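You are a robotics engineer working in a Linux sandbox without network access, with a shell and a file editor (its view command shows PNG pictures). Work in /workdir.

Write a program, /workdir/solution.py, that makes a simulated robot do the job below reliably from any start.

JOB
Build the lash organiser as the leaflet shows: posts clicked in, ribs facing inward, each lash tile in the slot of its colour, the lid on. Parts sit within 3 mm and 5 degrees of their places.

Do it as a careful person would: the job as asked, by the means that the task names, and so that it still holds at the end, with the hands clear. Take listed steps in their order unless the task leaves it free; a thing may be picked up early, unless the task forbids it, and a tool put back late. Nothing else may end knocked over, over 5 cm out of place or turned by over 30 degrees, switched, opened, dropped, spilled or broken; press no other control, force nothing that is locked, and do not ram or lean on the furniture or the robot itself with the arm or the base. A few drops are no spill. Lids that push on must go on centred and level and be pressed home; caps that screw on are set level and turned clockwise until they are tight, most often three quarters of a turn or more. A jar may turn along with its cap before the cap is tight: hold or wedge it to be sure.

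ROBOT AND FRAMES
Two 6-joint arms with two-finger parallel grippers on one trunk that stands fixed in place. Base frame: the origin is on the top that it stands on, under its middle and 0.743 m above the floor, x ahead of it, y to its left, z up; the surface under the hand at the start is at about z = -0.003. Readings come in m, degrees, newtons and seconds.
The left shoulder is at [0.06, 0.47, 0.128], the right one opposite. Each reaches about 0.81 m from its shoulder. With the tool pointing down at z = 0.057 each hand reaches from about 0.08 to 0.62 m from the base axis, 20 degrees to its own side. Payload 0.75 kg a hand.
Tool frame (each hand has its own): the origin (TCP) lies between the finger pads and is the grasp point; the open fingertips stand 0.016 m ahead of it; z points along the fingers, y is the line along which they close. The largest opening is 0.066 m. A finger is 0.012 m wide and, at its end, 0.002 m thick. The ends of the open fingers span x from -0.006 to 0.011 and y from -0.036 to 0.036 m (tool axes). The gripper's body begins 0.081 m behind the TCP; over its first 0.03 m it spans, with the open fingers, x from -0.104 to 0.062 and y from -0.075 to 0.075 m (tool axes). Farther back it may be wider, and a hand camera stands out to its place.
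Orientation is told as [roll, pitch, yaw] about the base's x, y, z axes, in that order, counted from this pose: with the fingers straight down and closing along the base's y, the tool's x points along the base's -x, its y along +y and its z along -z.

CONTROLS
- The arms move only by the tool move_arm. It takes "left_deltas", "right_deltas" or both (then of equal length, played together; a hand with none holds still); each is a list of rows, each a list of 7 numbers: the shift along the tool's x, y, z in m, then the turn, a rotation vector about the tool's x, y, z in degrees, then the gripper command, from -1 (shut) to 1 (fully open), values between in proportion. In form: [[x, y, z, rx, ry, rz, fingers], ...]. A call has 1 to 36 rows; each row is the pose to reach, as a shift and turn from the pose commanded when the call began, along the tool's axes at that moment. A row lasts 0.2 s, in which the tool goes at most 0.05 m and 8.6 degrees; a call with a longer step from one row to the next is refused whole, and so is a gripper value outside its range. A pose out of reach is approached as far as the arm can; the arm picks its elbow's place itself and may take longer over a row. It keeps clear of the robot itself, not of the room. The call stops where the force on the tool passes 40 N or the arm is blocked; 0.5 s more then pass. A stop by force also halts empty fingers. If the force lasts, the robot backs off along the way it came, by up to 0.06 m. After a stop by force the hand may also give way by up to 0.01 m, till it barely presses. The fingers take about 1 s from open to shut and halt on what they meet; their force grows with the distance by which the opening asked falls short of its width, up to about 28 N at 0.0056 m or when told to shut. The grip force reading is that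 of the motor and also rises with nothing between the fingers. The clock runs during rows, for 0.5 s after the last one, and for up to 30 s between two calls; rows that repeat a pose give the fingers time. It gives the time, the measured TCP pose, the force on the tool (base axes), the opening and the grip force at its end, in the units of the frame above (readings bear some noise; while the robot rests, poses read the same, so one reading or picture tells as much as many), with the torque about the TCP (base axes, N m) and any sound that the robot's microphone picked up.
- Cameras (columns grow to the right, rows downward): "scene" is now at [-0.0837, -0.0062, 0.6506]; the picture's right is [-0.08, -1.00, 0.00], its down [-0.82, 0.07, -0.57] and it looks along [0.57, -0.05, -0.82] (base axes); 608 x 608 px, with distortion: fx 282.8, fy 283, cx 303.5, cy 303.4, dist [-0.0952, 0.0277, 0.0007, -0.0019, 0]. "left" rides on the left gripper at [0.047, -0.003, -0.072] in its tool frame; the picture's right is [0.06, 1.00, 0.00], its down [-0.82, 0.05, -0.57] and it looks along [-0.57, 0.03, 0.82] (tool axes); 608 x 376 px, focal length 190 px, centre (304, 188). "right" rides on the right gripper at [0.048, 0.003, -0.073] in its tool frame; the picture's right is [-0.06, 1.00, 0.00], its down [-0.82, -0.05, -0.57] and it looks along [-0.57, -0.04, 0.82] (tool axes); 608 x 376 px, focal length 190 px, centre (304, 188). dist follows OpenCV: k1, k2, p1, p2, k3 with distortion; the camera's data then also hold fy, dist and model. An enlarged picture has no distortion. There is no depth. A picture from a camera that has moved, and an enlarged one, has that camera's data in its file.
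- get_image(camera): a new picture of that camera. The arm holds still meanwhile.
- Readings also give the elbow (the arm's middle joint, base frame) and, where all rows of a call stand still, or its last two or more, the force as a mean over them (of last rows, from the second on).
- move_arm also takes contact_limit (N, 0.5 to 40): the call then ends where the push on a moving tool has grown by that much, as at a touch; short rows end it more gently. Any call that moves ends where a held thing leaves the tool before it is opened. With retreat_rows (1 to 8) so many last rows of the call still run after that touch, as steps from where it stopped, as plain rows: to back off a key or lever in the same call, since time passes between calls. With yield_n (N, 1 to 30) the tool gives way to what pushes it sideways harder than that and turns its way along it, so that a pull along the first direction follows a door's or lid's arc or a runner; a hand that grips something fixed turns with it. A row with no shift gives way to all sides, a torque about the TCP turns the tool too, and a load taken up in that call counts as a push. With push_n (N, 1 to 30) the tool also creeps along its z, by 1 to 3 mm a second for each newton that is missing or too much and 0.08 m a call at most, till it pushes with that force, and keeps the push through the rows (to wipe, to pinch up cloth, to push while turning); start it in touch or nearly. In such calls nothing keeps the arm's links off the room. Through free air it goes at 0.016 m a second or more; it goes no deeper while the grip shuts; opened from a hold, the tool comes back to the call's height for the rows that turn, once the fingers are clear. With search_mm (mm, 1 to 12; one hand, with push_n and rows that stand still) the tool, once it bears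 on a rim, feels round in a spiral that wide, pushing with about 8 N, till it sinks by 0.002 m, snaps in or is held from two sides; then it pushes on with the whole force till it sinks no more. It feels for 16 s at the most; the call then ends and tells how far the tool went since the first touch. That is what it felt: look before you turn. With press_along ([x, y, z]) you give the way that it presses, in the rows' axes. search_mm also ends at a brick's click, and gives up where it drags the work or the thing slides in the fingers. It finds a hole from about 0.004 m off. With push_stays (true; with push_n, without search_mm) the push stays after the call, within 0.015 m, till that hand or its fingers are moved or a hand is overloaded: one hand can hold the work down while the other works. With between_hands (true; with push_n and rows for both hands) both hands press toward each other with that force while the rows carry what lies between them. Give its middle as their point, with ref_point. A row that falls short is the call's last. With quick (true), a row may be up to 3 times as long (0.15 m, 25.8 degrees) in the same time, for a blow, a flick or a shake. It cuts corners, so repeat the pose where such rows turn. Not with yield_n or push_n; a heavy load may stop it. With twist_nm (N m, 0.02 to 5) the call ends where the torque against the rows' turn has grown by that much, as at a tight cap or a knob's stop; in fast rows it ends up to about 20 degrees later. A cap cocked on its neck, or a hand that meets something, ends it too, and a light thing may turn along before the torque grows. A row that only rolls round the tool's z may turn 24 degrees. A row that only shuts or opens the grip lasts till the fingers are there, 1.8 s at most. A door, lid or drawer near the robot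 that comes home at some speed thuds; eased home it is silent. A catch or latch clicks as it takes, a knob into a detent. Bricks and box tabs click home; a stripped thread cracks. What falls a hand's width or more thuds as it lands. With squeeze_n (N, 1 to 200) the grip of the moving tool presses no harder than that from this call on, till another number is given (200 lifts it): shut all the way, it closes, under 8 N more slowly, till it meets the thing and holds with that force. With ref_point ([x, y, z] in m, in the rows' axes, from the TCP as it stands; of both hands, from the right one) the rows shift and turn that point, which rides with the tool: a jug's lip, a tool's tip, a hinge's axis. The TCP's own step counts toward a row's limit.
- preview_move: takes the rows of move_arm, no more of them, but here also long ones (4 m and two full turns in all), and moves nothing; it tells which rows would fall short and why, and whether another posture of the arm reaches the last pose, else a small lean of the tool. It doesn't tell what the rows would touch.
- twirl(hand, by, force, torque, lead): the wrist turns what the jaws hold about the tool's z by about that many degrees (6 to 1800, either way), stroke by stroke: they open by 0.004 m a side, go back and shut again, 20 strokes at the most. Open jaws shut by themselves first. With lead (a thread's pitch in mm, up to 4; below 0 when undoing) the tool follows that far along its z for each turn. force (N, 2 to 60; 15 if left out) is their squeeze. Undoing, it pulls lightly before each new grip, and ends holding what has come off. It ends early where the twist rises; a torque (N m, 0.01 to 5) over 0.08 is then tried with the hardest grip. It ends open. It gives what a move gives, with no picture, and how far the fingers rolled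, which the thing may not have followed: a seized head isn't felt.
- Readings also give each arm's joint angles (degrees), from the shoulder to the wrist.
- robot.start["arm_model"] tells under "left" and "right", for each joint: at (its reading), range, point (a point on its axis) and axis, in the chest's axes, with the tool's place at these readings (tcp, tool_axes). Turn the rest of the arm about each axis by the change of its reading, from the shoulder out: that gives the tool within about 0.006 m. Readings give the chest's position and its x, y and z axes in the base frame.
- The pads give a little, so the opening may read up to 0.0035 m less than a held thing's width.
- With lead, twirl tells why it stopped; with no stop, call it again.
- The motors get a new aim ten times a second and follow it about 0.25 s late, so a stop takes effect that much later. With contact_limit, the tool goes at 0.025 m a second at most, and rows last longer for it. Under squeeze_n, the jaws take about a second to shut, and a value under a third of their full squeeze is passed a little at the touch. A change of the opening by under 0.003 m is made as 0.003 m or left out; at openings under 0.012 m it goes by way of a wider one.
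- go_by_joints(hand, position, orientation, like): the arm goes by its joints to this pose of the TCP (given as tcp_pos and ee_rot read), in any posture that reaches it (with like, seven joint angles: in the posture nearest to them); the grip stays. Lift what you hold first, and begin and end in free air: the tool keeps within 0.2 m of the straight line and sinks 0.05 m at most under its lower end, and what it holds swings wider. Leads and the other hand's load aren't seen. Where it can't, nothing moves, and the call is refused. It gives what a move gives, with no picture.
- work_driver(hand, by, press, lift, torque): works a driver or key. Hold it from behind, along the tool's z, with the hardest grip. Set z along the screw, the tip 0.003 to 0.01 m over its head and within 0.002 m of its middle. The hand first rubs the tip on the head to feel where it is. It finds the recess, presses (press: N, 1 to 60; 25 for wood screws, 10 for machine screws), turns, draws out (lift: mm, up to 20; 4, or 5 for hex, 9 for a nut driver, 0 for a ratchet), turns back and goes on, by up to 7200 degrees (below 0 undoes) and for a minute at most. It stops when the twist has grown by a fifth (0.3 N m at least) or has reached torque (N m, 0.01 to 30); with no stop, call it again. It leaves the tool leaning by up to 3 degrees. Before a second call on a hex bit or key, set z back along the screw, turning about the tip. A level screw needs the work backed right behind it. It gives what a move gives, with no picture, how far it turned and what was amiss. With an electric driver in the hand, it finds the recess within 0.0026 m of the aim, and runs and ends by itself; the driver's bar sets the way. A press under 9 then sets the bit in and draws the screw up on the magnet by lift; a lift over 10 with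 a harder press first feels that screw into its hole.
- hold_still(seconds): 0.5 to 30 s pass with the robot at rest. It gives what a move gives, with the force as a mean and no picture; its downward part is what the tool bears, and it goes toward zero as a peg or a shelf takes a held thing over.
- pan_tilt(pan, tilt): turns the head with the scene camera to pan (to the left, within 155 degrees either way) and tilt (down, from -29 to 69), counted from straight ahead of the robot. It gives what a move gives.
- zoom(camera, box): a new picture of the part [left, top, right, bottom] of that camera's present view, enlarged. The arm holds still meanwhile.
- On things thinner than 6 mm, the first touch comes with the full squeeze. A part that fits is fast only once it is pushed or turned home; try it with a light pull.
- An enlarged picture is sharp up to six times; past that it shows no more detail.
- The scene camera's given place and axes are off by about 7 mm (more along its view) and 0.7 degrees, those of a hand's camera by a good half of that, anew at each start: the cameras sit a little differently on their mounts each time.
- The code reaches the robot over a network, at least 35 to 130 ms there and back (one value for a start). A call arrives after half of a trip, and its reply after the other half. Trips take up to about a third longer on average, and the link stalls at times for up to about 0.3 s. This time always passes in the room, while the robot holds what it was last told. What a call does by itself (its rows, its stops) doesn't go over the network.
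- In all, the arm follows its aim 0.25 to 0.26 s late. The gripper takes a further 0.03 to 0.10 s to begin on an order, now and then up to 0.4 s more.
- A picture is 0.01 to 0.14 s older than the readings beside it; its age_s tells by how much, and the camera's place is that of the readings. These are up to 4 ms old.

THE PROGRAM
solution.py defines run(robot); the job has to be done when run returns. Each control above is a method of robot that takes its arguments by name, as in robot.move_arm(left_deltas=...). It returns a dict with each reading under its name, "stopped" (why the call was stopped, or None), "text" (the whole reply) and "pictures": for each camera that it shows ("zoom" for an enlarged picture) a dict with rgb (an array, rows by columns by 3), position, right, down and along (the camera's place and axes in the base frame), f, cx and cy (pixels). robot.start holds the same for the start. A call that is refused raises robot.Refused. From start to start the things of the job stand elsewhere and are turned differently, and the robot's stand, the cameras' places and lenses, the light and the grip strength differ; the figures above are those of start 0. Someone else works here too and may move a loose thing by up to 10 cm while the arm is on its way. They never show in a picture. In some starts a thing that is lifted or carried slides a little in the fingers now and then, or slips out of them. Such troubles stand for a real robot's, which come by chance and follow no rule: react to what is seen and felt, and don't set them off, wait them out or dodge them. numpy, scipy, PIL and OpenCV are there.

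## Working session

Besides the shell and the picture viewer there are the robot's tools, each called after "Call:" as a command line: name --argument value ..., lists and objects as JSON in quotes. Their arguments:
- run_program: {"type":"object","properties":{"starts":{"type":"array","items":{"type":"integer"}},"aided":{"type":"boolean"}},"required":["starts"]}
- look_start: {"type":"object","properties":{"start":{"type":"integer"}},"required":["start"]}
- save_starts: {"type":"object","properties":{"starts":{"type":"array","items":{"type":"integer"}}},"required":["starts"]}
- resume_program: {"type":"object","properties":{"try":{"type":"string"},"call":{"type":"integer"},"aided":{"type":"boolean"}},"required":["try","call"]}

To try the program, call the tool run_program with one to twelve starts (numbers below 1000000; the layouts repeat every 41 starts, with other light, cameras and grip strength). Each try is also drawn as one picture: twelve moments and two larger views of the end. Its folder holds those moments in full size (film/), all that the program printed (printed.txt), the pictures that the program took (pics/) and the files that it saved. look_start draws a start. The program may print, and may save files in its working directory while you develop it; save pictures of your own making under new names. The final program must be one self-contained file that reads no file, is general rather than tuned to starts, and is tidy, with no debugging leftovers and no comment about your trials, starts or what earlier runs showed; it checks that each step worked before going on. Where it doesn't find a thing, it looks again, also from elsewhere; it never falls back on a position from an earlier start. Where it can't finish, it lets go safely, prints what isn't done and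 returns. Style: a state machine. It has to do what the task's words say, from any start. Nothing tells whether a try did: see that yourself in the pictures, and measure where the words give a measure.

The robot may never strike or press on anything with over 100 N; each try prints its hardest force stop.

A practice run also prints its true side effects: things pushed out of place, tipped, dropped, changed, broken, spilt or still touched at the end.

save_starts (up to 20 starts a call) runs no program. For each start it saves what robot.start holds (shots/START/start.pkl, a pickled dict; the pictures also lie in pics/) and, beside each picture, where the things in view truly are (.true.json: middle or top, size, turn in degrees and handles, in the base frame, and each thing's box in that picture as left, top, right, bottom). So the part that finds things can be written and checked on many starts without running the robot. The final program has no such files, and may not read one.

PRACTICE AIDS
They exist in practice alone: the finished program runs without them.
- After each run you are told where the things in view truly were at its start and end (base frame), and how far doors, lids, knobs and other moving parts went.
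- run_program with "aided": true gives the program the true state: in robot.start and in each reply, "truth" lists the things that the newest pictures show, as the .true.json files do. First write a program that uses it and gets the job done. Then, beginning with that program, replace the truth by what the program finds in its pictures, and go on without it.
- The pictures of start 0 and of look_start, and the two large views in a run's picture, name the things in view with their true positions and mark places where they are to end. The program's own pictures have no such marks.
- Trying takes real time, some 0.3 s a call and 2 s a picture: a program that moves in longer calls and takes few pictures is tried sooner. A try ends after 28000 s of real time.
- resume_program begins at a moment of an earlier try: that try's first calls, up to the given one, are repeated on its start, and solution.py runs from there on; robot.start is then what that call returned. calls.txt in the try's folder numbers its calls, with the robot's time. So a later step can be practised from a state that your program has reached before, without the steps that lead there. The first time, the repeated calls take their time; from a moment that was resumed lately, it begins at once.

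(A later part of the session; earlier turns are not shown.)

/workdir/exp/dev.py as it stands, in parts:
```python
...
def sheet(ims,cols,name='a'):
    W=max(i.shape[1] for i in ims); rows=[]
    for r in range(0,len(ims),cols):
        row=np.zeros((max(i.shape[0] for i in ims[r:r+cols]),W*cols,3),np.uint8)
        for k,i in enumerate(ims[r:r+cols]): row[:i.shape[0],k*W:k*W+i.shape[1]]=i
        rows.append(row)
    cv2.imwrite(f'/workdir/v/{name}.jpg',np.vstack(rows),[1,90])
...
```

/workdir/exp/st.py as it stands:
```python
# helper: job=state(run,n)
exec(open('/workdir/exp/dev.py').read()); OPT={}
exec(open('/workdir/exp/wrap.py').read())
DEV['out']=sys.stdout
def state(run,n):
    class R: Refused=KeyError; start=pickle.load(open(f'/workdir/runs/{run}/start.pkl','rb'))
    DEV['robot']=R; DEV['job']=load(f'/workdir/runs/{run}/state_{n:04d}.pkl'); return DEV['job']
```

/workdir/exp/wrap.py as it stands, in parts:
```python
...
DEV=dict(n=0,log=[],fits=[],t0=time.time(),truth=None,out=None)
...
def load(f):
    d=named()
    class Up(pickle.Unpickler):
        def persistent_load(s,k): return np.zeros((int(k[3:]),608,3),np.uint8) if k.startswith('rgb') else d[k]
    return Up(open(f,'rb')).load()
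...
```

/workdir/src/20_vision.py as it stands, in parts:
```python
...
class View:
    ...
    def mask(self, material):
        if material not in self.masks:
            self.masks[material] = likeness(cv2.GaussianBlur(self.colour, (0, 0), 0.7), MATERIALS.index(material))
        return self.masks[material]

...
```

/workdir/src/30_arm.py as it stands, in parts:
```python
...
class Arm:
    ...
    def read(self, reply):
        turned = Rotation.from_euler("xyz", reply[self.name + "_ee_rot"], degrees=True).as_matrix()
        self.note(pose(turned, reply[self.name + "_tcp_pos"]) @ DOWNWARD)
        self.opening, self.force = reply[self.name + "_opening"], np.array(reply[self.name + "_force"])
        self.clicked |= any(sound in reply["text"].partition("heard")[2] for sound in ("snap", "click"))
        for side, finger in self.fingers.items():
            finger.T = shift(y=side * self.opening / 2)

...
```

Call:
run_program --starts '[1,2,3,4,5,6,9,12,13,14]' --aided true

```text
start 1: the program ran to its end; ended at 318 s after 203 calls; force stops 0; side effects: none; picture: runs/015_start1/film.png
truly, at the start (base frame, m): organiser foot middle [0.305, -0.01, 0.013], turned 117.0 degrees; ribbed side panel middle [0.333, -0.322, 0.027], turned -87.0 degrees; end panel middle [0.25, -0.384, 0.027], turned -87.0 degrees; ribbed side panel middle [0.289, -0.324, 0.027], turned -87.0 degrees; end panel middle [0.245, -0.268, 0.027], turned -87.0 degrees; white lash tile middle [0.396, 0.279, 0.038], turned 1.0 degrees; yellow lash tile middle [0.396, 0.207, 0.038], turned 1.0 degrees; orange lash tile middle [0.395, 0.351, 0.038], turned 1.0 degrees; red lash tile middle [0.397, 0.183, 0.038], turned 1.0 degrees; pink lash tile middle [0.395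, 0.303, 0.038], turned 1.0 degrees; purple lash tile middle [0.394, 0.375, 0.038], turned 1.0 degrees; blue lash tile middle [0.396, 0.231, 0.038], turned 1.0 degrees; teal lash tile middle [0.395, 0.327, 0.038], turned 1.0 degrees; green lash tile middle [0.396, 0.255, 0.038], turned 1.0 degrees; organiser lid middle [0.423, -0.318, 0.024], turned -87.0 degrees; corner post middle [0.197, 0.233, 0.009], turned -97.0 degrees
truly, at the end (base frame, m): organiser foot middle [0.305, -0.01, 0.013], turned 117.0 degrees; ribbed side panel middle [0.333, -0.322, 0.027], turned -87.0 degrees; end panel middle [0.25, -0.384, 0.027], turned -87.0 degrees; ribbed side panel middle [0.289, -0.324, 0.027], turned -87.0 degrees; end panel middle [0.245, -0.268, 0.027], turned -87.0 degrees; white lash tile middle [0.236, 0.15, 0.018], turned -61.0 degrees; yellow lash tile middle [0.396, 0.207, 0.038], turned 1.0 degrees; orange lash tile middle [0.395, 0.351, 0.038], turned 1.0 degrees; red lash tile middle [0.397, 0.181, 0.038], turned 1.0 degrees; pink lash tile middle [0.395, 0.303, 0.038], turned 1.0 degrees; purple lash tile middle [0.394, 0.375, 0.038], turned 1.0 degrees; blue lash tile middle [0.396, 0.231, 0.038], turned 1.0 degrees; teal lash tile middle [0.395, 0.327, 0.038], turned 1.0 degrees; green lash tile middle [0.396, 0.255, 0.038], turned 1.0 degrees; organiser lid middle [0.423, -0.318, 0.024], turned -87.0 degrees; corner post middle [0.197, 0.233, 0.009], turned -97.0 degrees
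hand_over: the left arm was stopped on its way
choose: no white tile is in sight
seated 0 calls 203 real 517

start 2: the program ran to its end; ended at 293 s after 201 calls; force stops 0; side effects: none; picture: runs/015_start2/film.png
truly, at the start (base frame, m): organiser foot middle [0.307, 0.017, 0.012], turned -98.0 degrees; ribbed side panel middle [0.339, -0.308, 0.026], turned -88.0 degrees; end panel middle [0.255, -0.369, 0.026], turned -88.0 degrees; ribbed side panel middle [0.295, -0.31, 0.026], turned -88.0 degrees; end panel middle [0.251, -0.253, 0.026], turned -88.0 degrees; white lash tile middle [0.377, 0.314, 0.037], turned 3.0 degrees; yellow lash tile middle [0.38, 0.242, 0.037], turned 3.0 degrees; orange lash tile middle [0.374, 0.386, 0.037], turned 3.0 degrees; red lash tile middle [0.381, 0.218, 0.037], turned 3.0 degrees; pink lash tile middle [0.376, 0.338, 0.037], turned 3.0 degrees; purple lash tile middle [0.373, 0.41, 0.037], turned 3.0 degrees; blue lash tile middle [0.379, 0.266, 0.037], turned 3.0 degrees; teal lash tile middle [0.375, 0.362, 0.037], turned 3.0 degrees; green lash tile middle [0.378, 0.29, 0.037], turned 3.0 degrees; organiser lid middle [0.429, -0.305, 0.023], turned -88.0 degrees; corner post middle [0.216, 0.368, 0.014], turned -20.0 degrees
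truly, at the end (base frame, m): organiser foot middle [0.307, 0.017, 0.012], turned -98.0 degrees; ribbed side panel middle [0.339, -0.308, 0.026], turned -88.0 degrees; end panel middle [0.255, -0.369, 0.026], turned -88.0 degrees; ribbed side panel middle [0.295, -0.31, 0.026], turned -88.0 degrees; end panel middle [0.251, -0.253, 0.026], turned -88.0 degrees; white lash tile middle [0.395, 0.315, 0.043], turned 3.0 degrees; yellow lash tile middle [0.38, 0.242, 0.037], turned 3.0 degrees; orange lash tile middle [0.374, 0.386, 0.037], turned 3.0 degrees; red lash tile middle [0.381, 0.218, 0.037], turned 3.0 degrees; pink lash tile middle [0.376, 0.338, 0.037], turned 3.0 degrees; purple lash tile middle [0.373, 0.41, 0.037], turned 3.0 degrees; blue lash tile middle [0.379, 0.266, 0.037], turned 3.0 degrees; teal lash tile middle [0.375, 0.362, 0.037], turned 3.0 degrees; green lash tile middle [0.378, 0.29, 0.037], turned 3.0 degrees; organiser lid middle [0.429, -0.305, 0.023], turned -88.0 degrees; corner post middle [0.216, 0.368, 0.014], turned -20.0 degrees
carry: the white tile has slipped out
choose: no white tile is in sight
seated 0 calls 201 real 464

start 3: the program ran to its end; ended at 206 s after 103 calls; force stops 0; side effects: none; picture: runs/015_start3/film.png
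truly, at the start (base frame, m): organiser foot middle [0.275, -0.064, 0.005], turned -27.0 degrees; ribbed side panel middle [0.351, -0.354, 0.019], turned -87.0 degrees; end panel middle [0.268, -0.417, 0.019], turned -87.0 degrees; ribbed side panel middle [0.307, -0.356, 0.019], turned -87.0 degrees; end panel middle [0.261, -0.301, 0.019], turned -87.0 degrees; white lash tile middle [0.352, 0.245, 0.03], turned 7.0 degrees; yellow lash tile middle [0.36, 0.173, 0.03], turned 7.0 degrees; orange lash tile middle [0.344, 0.316, 0.03], turned 7.0 degrees; red lash tile middle [0.363, 0.149, 0.03], turned 7.0 degrees; pink lash tile middle [0.349, 0.269, 0.03], turned 7.0 degrees; purple lash tile middle [0.341, 0.34, 0.03], turned 7.0 degrees; blue lash tile middle [0.357, 0.197, 0.03], turned 7.0 degrees; teal lash tile middle [0.346, 0.292, 0.03], turned 7.0 degrees; green lash tile middle [0.355, 0.221, 0.03], turned 7.0 degrees; organiser lid middle [0.44, -0.349, 0.016], turned -87.0 degrees; corner post middle [0.082, 0.127, 0.001], turned -68.0 degrees
truly, at the end (base frame, m): organiser foot middle [0.275, -0.064, 0.005], turned -27.0 degrees; ribbed side panel middle [0.351, -0.354, 0.019], turned -87.0 degrees; end panel middle [0.268, -0.417, 0.019], turned -87.0 degrees; ribbed side panel middle [0.307, -0.356, 0.019], turned -87.0 degrees; end panel middle [0.261, -0.301, 0.019], turned -87.0 degrees; white lash tile middle [0.352, 0.245, 0.03], turned 7.0 degrees; yellow lash tile middle [0.36, 0.173, 0.03], turned 7.0 degrees; orange lash tile middle [0.344, 0.316, 0.03], turned 7.0 degrees; red lash tile middle [0.363, 0.149, 0.03], turned 7.0 degrees; pink lash tile middle [0.339, 0.27, 0.035], turned 6.0 degrees; purple lash tile middle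 [0.341, 0.34, 0.03], turned 7.0 degrees; blue lash tile middle [0.357, 0.197, 0.03], turned 7.0 degrees; teal lash tile middle [0.346, 0.292, 0.03], turned 7.0 degrees; green lash tile middle [0.355, 0.221, 0.03], turned 7.0 degrees; organiser lid middle [0.44, -0.349, 0.016], turned -87.0 degrees; corner post middle [0.082, 0.127, 0.001], turned -68.0 degrees
carry: the pink tile has slipped out
choose: there is no way to take the pink tile
choose: there is no way to take the pink tile
choose: there is no way to take the pink tile
choose: there is no way to take the pink tile
choose: there is no way to take the pink tile
pick: the pink tile is not where it was
choose: there is no way to take the pink tile
Not put in: pink tile, post, post, post, post, side panel, side panel, end panel, end panel, white tile, yellow tile, orange tile, red tile, purple tile, blue tile, teal tile, green tile, lid
seated 0 calls 103 real 351

start 4: the program ran to its end; ended at 204 s after 97 calls; force stops 0; side effects: organiser tile red is still touched; picture: runs/015_start4/film.png
truly, at the start (base frame, m): organiser foot middle [0.374, -0.02, 0.01], turned 95.0 degrees; ribbed side panel middle [0.333, -0.35, 0.024], turned -88.0 degrees; end panel middle [0.248, -0.411, 0.024], turned -88.0 degrees; ribbed side panel middle [0.289, -0.351, 0.024], turned -88.0 degrees; end panel middle [0.245, -0.295, 0.024], turned -88.0 degrees; white lash tile middle [0.383, 0.272, 0.035], turned 2.0 degrees; yellow lash tile middle [0.385, 0.2, 0.035], turned 2.0 degrees; orange lash tile middle [0.38, 0.344, 0.035], turned 2.0 degrees; red lash tile middle [0.386, 0.176, 0.035], turned 2.0 degrees; pink lash tile middle [0.382, 0.296, 0.035], turned 2.0 degrees;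 purple lash tile middle [0.379, 0.368, 0.035], turned 2.0 degrees; blue lash tile middle [0.384, 0.224, 0.035], turned 2.0 degrees; teal lash tile middle [0.381, 0.32, 0.035], turned 2.0 degrees; green lash tile middle [0.383, 0.248, 0.035], turned 2.0 degrees; organiser lid middle [0.423, -0.348, 0.021], turned -88.0 degrees; corner post middle [0.223, 0.223, 0.012], turned -28.0 degrees
truly, at the end (base frame, m): organiser foot middle [0.374, -0.02, 0.01], turned 95.0 degrees; ribbed side panel middle [0.333, -0.35, 0.024], turned -88.0 degrees; end panel middle [0.248, -0.411, 0.024], turned -88.0 degrees; ribbed side panel middle [0.289, -0.351, 0.024], turned -88.0 degrees; end panel middle [0.245, -0.295, 0.024], turned -88.0 degrees; white lash tile middle [0.383, 0.272, 0.035], turned 2.0 degrees; yellow lash tile middle [0.385, 0.2, 0.035], turned 2.0 degrees; orange lash tile middle [0.38, 0.344, 0.035], turned 2.0 degrees; red lash tile middle [0.369, -0.041, 0.109], turned 5.0 degrees; pink lash tile middle [0.382, 0.296, 0.035], turned 2.0 degrees; purple lash tile middle [0.379, 0.368, 0.035], turned 2.0 degrees; blue lash tile middle [0.384, 0.224, 0.035], turned 2.0 degrees; teal lash tile middle [0.381, 0.32, 0.035], turned 2.0 degrees; green lash tile middle [0.383, 0.248, 0.035], turned 2.0 degrees; organiser lid middle [0.423, -0.348, 0.021], turned -88.0 degrees; corner post middle [0.223, 0.223, 0.012], turned 6.0 degrees
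carry: the red tile has slipped out
seated 0 calls 97 real 334

start 5: the program ran to its end; ended at 208 s after 97 calls; force stops 0; side effects: organiser tile blue is still touched; picture: runs/015_start5/film.png
truly, at the start (base frame, m): organiser foot middle [0.316, -0.078, 0.004], turned 17.0 degrees; ribbed side panel middle [0.308, -0.368, 0.018], turned -95.0 degrees; end panel middle [0.217, -0.417, 0.018], turned -95.0 degrees; ribbed side panel middle [0.264, -0.363, 0.018], turned -95.0 degrees; end panel middle [0.228, -0.302, 0.018], turned -95.0 degrees; white lash tile middle [0.394, 0.227, 0.029], turned -2.0 degrees; yellow lash tile middle [0.392, 0.155, 0.029], turned -2.0 degrees; orange lash tile middle [0.396, 0.299, 0.029], turned -2.0 degrees; red lash tile middle [0.392, 0.131, 0.029], turned -2.0 degrees; pink lash tile middle [0.395, 0.251, 0.029], turned -2.0 degrees; purple lash tile middle [0.397, 0.323, 0.029], turned -2.0 degrees; blue lash tile middle [0.393, 0.179, 0.029], turned -2.0 degrees; teal lash tile middle [0.396, 0.275, 0.029], turned -2.0 degrees; green lash tile middle [0.394, 0.203, 0.029], turned -2.0 degrees; organiser lid middle [0.398, -0.376, 0.015], turned -95.0 degrees; corner post middle [0.088, 0.125, 0.0], turned -74.0 degrees
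truly, at the end (base frame, m): organiser foot middle [0.316, -0.078, 0.004], turned 17.0 degrees; ribbed side panel middle [0.308, -0.368, 0.018], turned -95.0 degrees; end panel middle [0.217, -0.417, 0.018], turned -95.0 degrees; ribbed side panel middle [0.264, -0.363, 0.018], turned -95.0 degrees; end panel middle [0.228, -0.302, 0.018], turned -95.0 degrees; white lash tile middle [0.394, 0.227, 0.029], turned -2.0 degrees; yellow lash tile middle [0.392, 0.155, 0.029], turned -2.0 degrees; orange lash tile middle [0.396, 0.299, 0.029], turned -2.0 degrees; red lash tile middle [0.392, 0.131, 0.029], turned -2.0 degrees; pink lash tile middle [0.395, 0.251, 0.029], turned -2.0 degrees; purple lash tile middle [0.397, 0.323, 0.029], turned -2.0 degrees; blue lash tile middle [0.351, -0.062, 0.102], turned 107.0 degrees; teal lash tile middle [0.396, 0.275, 0.029], turned -2.0 degrees; green lash tile middle [0.394, 0.203, 0.029], turned -2.0 degrees; organiser lid middle [0.398, -0.376, 0.015], turned -95.0 degrees; corner post middle [0.088, 0.125, 0.0], turned -74.0 degrees
carry: the left arm was stopped on its way
seated 0 calls 97 real 344

start 6: the program ran to its end; ended at 162 s after 76 calls; force stops 0; side effects: organiser side is still touched; picture: runs/015_start6/film.png
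truly, at the start (base frame, m): organiser foot middle [0.276, -0.064, 0.011], turned 166.0 degrees; ribbed side panel middle [0.302, -0.353, 0.025], turned -91.0 degrees; end panel middle [0.215, -0.409, 0.025], turned -91.0 degrees; ribbed side panel middle [0.258, -0.352, 0.025], turned -91.0 degrees; end panel middle [0.217, -0.293, 0.025], turned -91.0 degrees; white lash tile middle [0.368, 0.237, 0.036], turned -1.0 degrees; yellow lash tile middle [0.367, 0.165, 0.036], turned -1.0 degrees; orange lash tile middle [0.368, 0.309, 0.036], turned -1.0 degrees; red lash tile middle [0.367, 0.141, 0.036], turned -1.0 degrees; pink lash tile middle [0.368, 0.261, 0.036], turned -1.0 degrees; purple lash tile middle [0.369, 0.333, 0.036], turned -1.0 degrees; blue lash tile middle [0.367, 0.189, 0.036], turned -1.0 degrees; teal lash tile middle [0.368, 0.285, 0.036], turned -1.0 degrees; green lash tile middle [0.367, 0.213, 0.036], turned -1.0 degrees; organiser lid middle [0.392, -0.354, 0.022], turned -91.0 degrees; corner post middle [0.153, 0.125, 0.007], turned 72.0 degrees
truly, at the end (base frame, m): organiser foot middle [0.276, -0.064, 0.011], turned 166.0 degrees; ribbed side panel middle [0.286, -0.024, 0.123], turned 166.0 degrees; end panel middle [0.215, -0.409, 0.025], turned -91.0 degrees; ribbed side panel middle [0.258, -0.352, 0.025], turned -91.0 degrees; end panel middle [0.217, -0.293, 0.025], turned -91.0 degrees; white lash tile middle [0.368, 0.237, 0.036], turned -1.0 degrees; yellow lash tile middle [0.367, 0.165, 0.036], turned -1.0 degrees; orange lash tile middle [0.368, 0.309, 0.036], turned -1.0 degrees; red lash tile middle [0.367, 0.141, 0.036], turned -1.0 degrees; pink lash tile middle [0.368, 0.261, 0.036], turned -1.0 degrees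; purple lash tile middle [0.369, 0.333, 0.036], turned -1.0 degrees; blue lash tile middle [0.367, 0.189, 0.036], turned -1.0 degrees; teal lash tile middle [0.368, 0.285, 0.036], turned -1.0 degrees; green lash tile middle [0.367, 0.213, 0.036], turned -1.0 degrees; organiser lid middle [0.392, -0.354, 0.022], turned -91.0 degrees; corner post middle [0.153, 0.125, 0.007], turned 72.0 degrees
carry: the side panel has slipped out
seated 0 calls 76 real 266

start 9: the program ran to its end; ended at 178 s after 79 calls; force stops 0; side effects: organiser end is still touched; picture: runs/015_start9/film.png
truly, at the start (base frame, m): organiser foot middle [0.329, -0.031, 0.006], turned 26.0 degrees; ribbed side panel middle [0.336, -0.342, 0.02], turned -92.0 degrees; end panel middle [0.248, -0.397, 0.02], turned -92.0 degrees; ribbed side panel middle [0.292, -0.34, 0.02], turned -92.0 degrees; end panel middle [0.252, -0.281, 0.02], turned -92.0 degrees; white lash tile middle [0.426, 0.235, 0.031], turned -2.0 degrees; yellow lash tile middle [0.423, 0.163, 0.031], turned -2.0 degrees; orange lash tile middle [0.429, 0.307, 0.031], turned -2.0 degrees; red lash tile middle [0.422, 0.139, 0.031], turned -2.0 degrees; pink lash tile middle [0.427, 0.259, 0.031], turned -2.0 degrees; purple lash tile middle [0.43, 0.331, 0.031], turned -2.0 degrees; blue lash tile middle [0.424, 0.187, 0.031], turned -2.0 degrees; teal lash tile middle [0.428, 0.283, 0.031], turned -2.0 degrees; green lash tile middle [0.425, 0.211, 0.031], turned -2.0 degrees; organiser lid middle [0.426, -0.346, 0.017], turned -92.0 degrees; corner post middle [0.19, 0.206, 0.002], turned -178.0 degrees
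truly, at the end (base frame, m): organiser foot middle [0.329, -0.031, 0.006], turned 26.0 degrees; ribbed side panel middle [0.336, -0.342, 0.02], turned -92.0 degrees; end panel middle [0.255, -0.396, 0.013], turned -103.0 degrees; ribbed side panel middle [0.292, -0.34, 0.02], turned -92.0 degrees; end panel middle [0.42, 0.016, 0.12], turned 115.0 degrees; white lash tile middle [0.426, 0.235, 0.031], turned -2.0 degrees; yellow lash tile middle [0.423, 0.163, 0.031], turned -2.0 degrees; orange lash tile middle [0.429, 0.307, 0.031], turned -2.0 degrees; red lash tile middle [0.422, 0.139, 0.031], turned -2.0 degrees; pink lash tile middle [0.427, 0.259, 0.031], turned -2.0 degrees; purple lash tile middle [0.43, 0.331, 0.031], turned -2.0 degrees; blue lash tile middle [0.424, 0.187, 0.031], turned -2.0 degrees; teal lash tile middle [0.428, 0.283, 0.031], turned -2.0 degrees; green lash tile middle [0.425, 0.211, 0.031], turned -2.0 degrees; organiser lid middle [0.426, -0.346, 0.017], turned -92.0 degrees; corner post middle [0.19, 0.206, 0.002], turned -178.0 degrees
carry: the end panel has slipped out
seated 0 calls 79 real 269

start 12: the program ran to its end; ended at 172 s after 77 calls; force stops 0; side effects: organiser side is still touched; picture: runs/015_start12/film.png
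truly, at the start (base frame, m): organiser foot middle [0.336, -0.035, 0.006], turned -99.0 degrees; ribbed side panel middle [0.348, -0.356, 0.02], turned -91.0 degrees; end panel middle [0.261, -0.412, 0.02], turned -91.0 degrees; ribbed side panel middle [0.304, -0.355, 0.02], turned -91.0 degrees; end panel middle [0.262, -0.296, 0.02], turned -91.0 degrees; white lash tile middle [0.396, 0.257, 0.031], turned 2.0 degrees; yellow lash tile middle [0.398, 0.185, 0.031], turned 2.0 degrees; orange lash tile middle [0.394, 0.328, 0.031], turned 2.0 degrees; red lash tile middle [0.399, 0.161, 0.031], turned 2.0 degrees; pink lash tile middle [0.395, 0.28, 0.031], turned 2.0 degrees; purple lash tile middle [0.393, 0.352, 0.031], turned 2.0 degrees; blue lash tile middle [0.398, 0.209, 0.031], turned 2.0 degrees; teal lash tile middle [0.395, 0.304, 0.031], turned 2.0 degrees; green lash tile middle [0.397, 0.233, 0.031], turned 2.0 degrees; organiser lid middle [0.438, -0.357, 0.017], turned -91.0 degrees; corner post middle [0.279, 0.149, 0.008], turned -12.0 degrees
truly, at the end (base frame, m): organiser foot middle [0.336, -0.035, 0.006], turned -99.0 degrees; ribbed side panel middle [0.386, -0.043, 0.119], turned 81.0 degrees; end panel middle [0.261, -0.412, 0.02], turned -91.0 degrees; ribbed side panel middle [0.335, -0.187, 0.014], turned 17.0 degrees; end panel middle [0.262, -0.296, 0.02], turned -91.0 degrees; white lash tile middle [0.396, 0.257, 0.031], turned 2.0 degrees; yellow lash tile middle [0.398, 0.185, 0.031], turned 2.0 degrees; orange lash tile middle [0.394, 0.328, 0.031], turned 2.0 degrees; red lash tile middle [0.399, 0.161, 0.031], turned 2.0 degrees; pink lash tile middle [0.395, 0.28, 0.031], turned 2.0 degrees; purple lash tile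 middle [0.393, 0.352, 0.031], turned 2.0 degrees; blue lash tile middle [0.398, 0.209, 0.031], turned 2.0 degrees; teal lash tile middle [0.395, 0.304, 0.031], turned 2.0 degrees; green lash tile middle [0.397, 0.233, 0.031], turned 2.0 degrees; organiser lid middle [0.438, -0.357, 0.017], turned -91.0 degrees; corner post middle [0.279, 0.149, 0.008], turned -12.0 degrees
carry: the right arm was stopped on its way
seated 0 calls 77 real 269

start 13: the program ran to its end; ended at 226 s after 109 calls; force stops 0; side effects: organiser lid is still touched; picture: runs/015_start13/film.png
truly, at the start (base frame, m): organiser foot middle [0.319, -0.106, 0.006], turned 24.0 degrees; ribbed side panel middle [0.326, -0.394, 0.02], turned -95.0 degrees; end panel middle [0.235, -0.444, 0.02], turned -95.0 degrees; ribbed side panel middle [0.282, -0.39, 0.02], turned -95.0 degrees; end panel middle [0.245, -0.329, 0.02], turned -95.0 degrees; white lash tile middle [0.443, 0.179, 0.031], turned -5.0 degrees; yellow lash tile middle [0.436, 0.108, 0.031], turned -5.0 degrees; orange lash tile middle [0.449, 0.251, 0.031], turned -5.0 degrees; red lash tile middle [0.434, 0.084, 0.031], turned -5.0 degrees; pink lash tile middle [0.445, 0.203, 0.031], turned -5.0 degrees; purple lash tile middle [0.451, 0.275, 0.031], turned -5.0 degrees; blue lash tile middle [0.438, 0.131, 0.031], turned -5.0 degrees; teal lash tile middle [0.447, 0.227, 0.031], turned -5.0 degrees; green lash tile middle [0.44, 0.155, 0.031], turned -5.0 degrees; organiser lid middle [0.416, -0.402, 0.017], turned -95.0 degrees; corner post middle [0.294, 0.243, 0.008], turned 14.0 degrees
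truly, at the end (base frame, m): organiser foot middle [0.319, -0.106, 0.006], turned 24.0 degrees; ribbed side panel middle [0.326, -0.396, 0.02], turned -95.0 degrees; end panel middle [0.235, -0.444, 0.02], turned -95.0 degrees; ribbed side panel middle [0.282, -0.39, 0.02], turned -95.0 degrees; end panel middle [0.245, -0.329, 0.02], turned -95.0 degrees; white lash tile middle [0.443, 0.179, 0.031], turned -5.0 degrees; yellow lash tile middle [0.436, 0.108, 0.031], turned -5.0 degrees; orange lash tile middle [0.449, 0.251, 0.031], turned -5.0 degrees; red lash tile middle [0.434, 0.084, 0.031], turned -5.0 degrees; pink lash tile middle [0.445, 0.203, 0.031], turned -5.0 degrees; purple lash tile middle [0.451, 0.275, 0.031], turned -5.0 degrees; blue lash tile middle [0.438, 0.131, 0.031], turned -5.0 degrees; teal lash tile middle [0.447, 0.227, 0.031], turned -5.0 degrees; green lash tile middle [0.44, 0.155, 0.031], turned -5.0 degrees; organiser lid middle [0.315, -0.101, 0.117], turned 24.0 degrees; corner post middle [0.294, 0.243, 0.008], turned 14.0 degrees
carry: the lid has slipped out
carry: the right arm was stopped on its way
seated 0 calls 109 real 352

start 14: the program ran to its end; ended at 204 s after 95 calls; force stops 0; side effects: organiser tile orange is still touched; picture: runs/015_start14/film.png
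truly, at the start (base frame, m): organiser foot middle [0.295, 0.008, 0.004], turned 14.0 degrees; ribbed side panel middle [0.308, -0.297, 0.018], turned -88.0 degrees; end panel middle [0.224, -0.358, 0.018], turned -88.0 degrees; ribbed side panel middle [0.264, -0.299, 0.018], turned -88.0 degrees; end panel middle [0.219, -0.243, 0.018], turned -88.0 degrees; white lash tile middle [0.345, 0.304, 0.029], turned 3.0 degrees; yellow lash tile middle [0.349, 0.232, 0.029], turned 3.0 degrees; orange lash tile middle [0.341, 0.376, 0.029], turned 3.0 degrees; red lash tile middle [0.35, 0.208, 0.029], turned 3.0 degrees; pink lash tile middle [0.344, 0.328, 0.029], turned 3.0 degrees; purple lash tile middle [0.34, 0.4, 0.029], turned 3.0 degrees; blue lash tile middle [0.348, 0.256, 0.029], turned 3.0 degrees; teal lash tile middle [0.343, 0.352, 0.029], turned 3.0 degrees; green lash tile middle [0.346, 0.28, 0.029], turned 3.0 degrees; organiser lid middle [0.398, -0.293, 0.015], turned -88.0 degrees; corner post middle [0.004, 0.21, 0.0], turned -111.0 degrees
truly, at the end (base frame, m): organiser foot middle [0.295, 0.008, 0.004], turned 14.0 degrees; ribbed side panel middle [0.308, -0.297, 0.018], turned -88.0 degrees; end panel middle [0.224, -0.358, 0.018], turned -88.0 degrees; ribbed side panel middle [0.264, -0.299, 0.018], turned -88.0 degrees; end panel middle [0.219, -0.243, 0.018], turned -88.0 degrees; white lash tile middle [0.345, 0.304, 0.029], turned 3.0 degrees; yellow lash tile middle [0.349, 0.232, 0.029], turned 3.0 degrees; orange lash tile middle [0.255, 0.0, 0.1], turned 104.0 degrees; red lash tile middle [0.35, 0.208, 0.029], turned 3.0 degrees; pink lash tile middle [0.344, 0.328, 0.029], turned 3.0 degrees; purple lash tile middle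 [0.34, 0.4, 0.029], turned 3.0 degrees; blue lash tile middle [0.348, 0.256, 0.029], turned 3.0 degrees; teal lash tile middle [0.343, 0.349, 0.029], turned 3.0 degrees; green lash tile middle [0.346, 0.28, 0.029], turned 3.0 degrees; organiser lid middle [0.398, -0.293, 0.015], turned -88.0 degrees; corner post middle [0.004, 0.21, 0.0], turned -111.0 degrees
carry: the left arm was stopped on its way
seated 0 calls 95 real 340
```

```bash
cd /workdir && for d in runs/015_*; do echo $d; grep -E 'INJECT|HUNT|FLIPPED|\] pick|hand_over|grip ' $d/dev.txt | sed -E "s/ +/ /g; s/([0-9]{2}\.[0-9])[0-9]+/\1/g; s/\[ /[/g; s/ axis \[[^]]*\]//; s/ q \[.*//" | cut -c1-165 | sed -n '3,9p'; done
```

```text
runs/015_start1
[43] hand_over 
[45] INJECT drop white tile [346.6 194.5 203.2 ]
[47] grip 0.0 [134.3 209.5 176.8 -58.1 36.4 52.8]
[61] HUNT white tile False [0.36 0.17] [347. 193.9 203.6] up [-0.8 -0.43 0.41] {'([0.236, 0.15, 0.018], -61.0, 99)'}
[69] HUNT white tile False [0.39 0.05] [347. 193.9 203.6] up [-0.8 -0.43 0.41] {'([0.236, 0.15, 0.018], -61.0, 99)'}
[77] HUNT white tile False [0.39 0.3 ] [347. 193.9 203.6] up [-0.8 -0.43 0.41] {'([0.236, 0.15, 0.018], -61.0, 99)'}
[85] HUNT white tile False [0.12 0.05] [347. 193.9 203.6] up [-0.8 -0.43 0.41] {'([0.236, 0.15, 0.018], -61.0, 99)'}
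runs/015_start12
[44] INJECT drop side panel [342.2 -188.7 210.6]
[46] grip 0.0 [-153.6 27.2 183.7 11.1 11.7 -67.6]
[61] HUNT side panel True [0.34 -0.19] [331.8 -187.1 12.6] up [-0. 0.01 1. ] {'([0.348, -0.356, 0.02], -91.0, 0)', '([0.335, -0.187, 0.014], 17.0, 0)'}
[61] pick side panel at [343.0 -355.7 -2.48] right pads [10. 2.25 24. ] tilt -20 open 20
[71] grip 7.6 [0.57 0.97 1.06]
runs/015_start13
[65] HUNT lid True [0.42 -0.4 ] [413.8 -404.2 12.8] up [-0.01 -0.02 1. ] {'([0.413, -0.402, 0.017], -96.0, 0)'}
[65] pick lid at [413.6 -403.9 -4.88] right pads [0. 0. 26.] tilt -20 open 26
[75] grip 13.3 [0.22 0.29 1.46]
[77] INJECT drop lid [402.1 -262.9 200.5]
[79] grip 0.0 [11.7 -180.6 115.6 1.83 4.83 -65.6]
[94] HUNT lid True [0.4 -0.26] [392.8 -265.4 22.7] up [-0.04 0.06 1. ] {'([0.393, -0.265, 0.025], -40.0, 4)'}
[94] pick lid at [393.0 -264.1 5.02] right pads [0. 0. 26.] tilt -20 open 26
runs/015_start14
[44] INJECT drop orange tile [347.8 380.5 159.2]
[46] grip 0.0 [-342.2 176.2 123.6 0.43 0.79 79.5]
[61] HUNT orange tile True [0.35 0.38] [366.2 374.7 33.4] up [0.14 0.21 0.97] {'([0.364, 0.371, 0.035], 3.0, 15)'}
[61] pick orange tile at [370.4 381.7 2.48] left pads [33. 0. 11.] tilt 45 open 17
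[71] grip 3.7 [-0.36 0.19 -0.32]
[72] hand_over 
[87] grip 3.7 [-1.73 -1.87 134.6 -1.75 -6.78 -14.8]
runs/015_start2
[42] INJECT drop white tile [383.1 308.4 68.0]
[44] grip 0.0 [21.0 227.5 23.6 0.64 0.6 10.8]
[61] HUNT white tile False [0.38 0.31] [379.9 310.4 179.7] up [-0.02 0.02 1. ] {'([0.395, 0.315, 0.043], 3.0, 8)'}
[68] HUNT white tile False [0.39 0.3 ] [379.9 310.4 179.7] up [-0.02 0.02 1. ] {'([0.395, 0.315, 0.043], 3.0, 8)'}
[76] HUNT white tile False [0.12 0.3 ] [379.9 310.4 179.7] up [-0.02 0.02 1. ] {'([0.395, 0.315, 0.043], 3.0, 8)'}
[84] HUNT white tile False [0.39 0.05] [379.9 310.4 179.7] up [-0.02 0.02 1. ] {'([0.395, 0.315, 0.043], 3.0, 8)'}
[92] HUNT white tile False [0.12 0.05] [379.9 310.4 179.7] up [-0.02 0.02 1. ] {'([0.395, 0.315, 0.043], 3.0, 8)'}
runs/015_start3
[42] INJECT drop pink tile [347.9 264.1 67.9]
[44] grip 0.0 [328.3 85.1 30.9 0.99 -0.47 -56.5]
[61] HUNT pink tile True [0.35 0.27] [354.9 279.2 9.12] up [-0.11 -0.03 0.99] {'([0.339, 0.27, 0.035], 6.0, 9)'}
[83] pick pink tile at [358.7 280.6 -22.4 ] left pads [33. 0. 53.] tilt 22 open 17
[101] HUNT pink tile True [0.36 0.28] [347.8 270.6 20.5] up [0.1 0.07 0.99] {'([0.339, 0.27, 0.035], 6.0, 9)'}
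runs/015_start4
[42] INJECT drop red tile [392.3 182.4 75.4]
[44] grip 0.0 [35.1 217.4 31.4 0.59 -0.22 -2.75]
[61] HUNT red tile True [0.39 0.18] [396.6 144.8 19.4] up [0.03 1. -0.09] {'([0.39, 0.14, 0.02], 18.0, 96)'}
[61] pick red tile at [386.8 175.1 22.3] left pads [33. 3. 32.] tilt -22 open 66
[74] grip 63.0 [-0.42 -1.21 0.5 ]
[75] hand_over 
[90] grip 3.8 [-136.0 80.1 146.3 44.8 31.5 -10.5]
runs/015_start5
[44] INJECT drop blue tile [316.1 92.8 191.9]
[46] grip 0.0 [160.4 -21.2 155.5 -5.13 -8.87 -31.4]
[61] HUNT blue tile True [0.32 0.1 ] [342.5 45.4 2.22] up [0.11 0.98 0.16] {'([0.349, 0.045, 0.003], -22.0, 82)'}
[61] pick blue tile at [354.8 74.5 -2.78] left pads [33. 3. 32.] tilt 0 open 66
[74] grip 62.8 [1.1 -0.45 -2.81]
[75] hand_over 
[90] grip 3.7 [-120.7 -71.3 150.5 26.8 45.3 75.4]
runs/015_start6
[42] INJECT drop side panel [304.0 -348.5 58.4]
[44] grip 0.0 [-93.1 320.4 25.3 0.86 0.52 102.8]
[61] HUNT side panel True [0.3 -0.35] [304.3 -349.0 24.1] up [0. 0.01 1. ] {'([0.302, -0.354, 0.025], -91.0, 0)', '([0.258, -0.352, 0.025], -91.0, 0)'}
[61] pick side panel at [302.2 -349.0 3.16] right pads [10. 2.25 24. ] tilt -20 open 20
[70] grip 7.4 [0.28 0.4 0.51]
runs/015_start9
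[43] INJECT drop end panel [242.2 -397.6 59.2]
[45] grip 0.0 [300.1 -335.3 30.9 0.11 -0.38 -28.2]
[63] HUNT end panel True [0.24 -0.4 ] [251.1 -396.8 11.6 ] up [0. -1. 0.] {'([0.255, -0.396, 0.013], -103.0, 90)', '([0.252, -0.281, 0.02], -92.0, 0)'}
[63] pick end panel at [248.4 -281.6 -1.81] right pads [0. 0. 27.] tilt -38 open 16
[73] grip 2.8 [0.58 0.9 1.17]
```

```bash
cd /workdir && cat > exp/hv.py <<'EOF'
# hv.py RUN:N ... : views and clue maps of hunts
exec(open('/workdir/exp/st.py').read())
def hunt_state(run,n):
    class R: Refused=KeyError; start=pickle.load(open(f'/workdir/runs/{run}/start.pkl','rb'))
    DEV['robot']=R; job,part,spot,views=load(f'/workdir/runs/{run}/hunt_{n:04d}.pkl'); DEV['job']=job
    for v in views: v.masks={}
    return job,part,spot,views
if sys.argv[0].endswith('hv.py'):
    ims=[]
    for a in sys.argv[1:]:
        run,n=a.split(':'); job,part,spot,views=hunt_state(run,int(n))
        for v in views:
            im=np.clip(v.colour*160,0,255).astype(np.uint8)[...,::-1].copy()
            if os.environ.get('M'):
                cs,_=cv2.findContours(np.uint8(v.mask(os.environ['M'] if len(os.environ['M'])>1 else part.material)>0.5),cv2.RETR_LIST,cv2.CHAIN_APPROX_NONE); cv2.drawContours(im,cs,-1,(0,255,0),1)
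            ims.append(cv2.resize(im,(500,int(500*im.shape[0]/608)) if im.shape[0]<400 else (400,400),interpolation=cv2.INTER_AREA))
    sheet(ims,3)
EOF
ls runs/015_start{1,2,3}/hunt* | tr '\n' ' ' | sed 's/runs.015_start//g; s/hunt_//g; s/.pkl//g'; python3 exp/hv.py 015_start1:58 015_start2:58 015_start3:61
```

```text
1/0058 1/0061 1/0066 1/0069 1/0074 1/0077 1/0082 1/0085 1/0090 1/0093 1/0098 1/0101 1/0106 1/0109 2/0058 2/0061 2/0065 2/0068 2/0073 2/0076 2/0081 2/0084 2/0089 2/0092 2/0097 2/0100 2/0105 2/0108 3/0058 3/0061 3/0098 3/0101 
```

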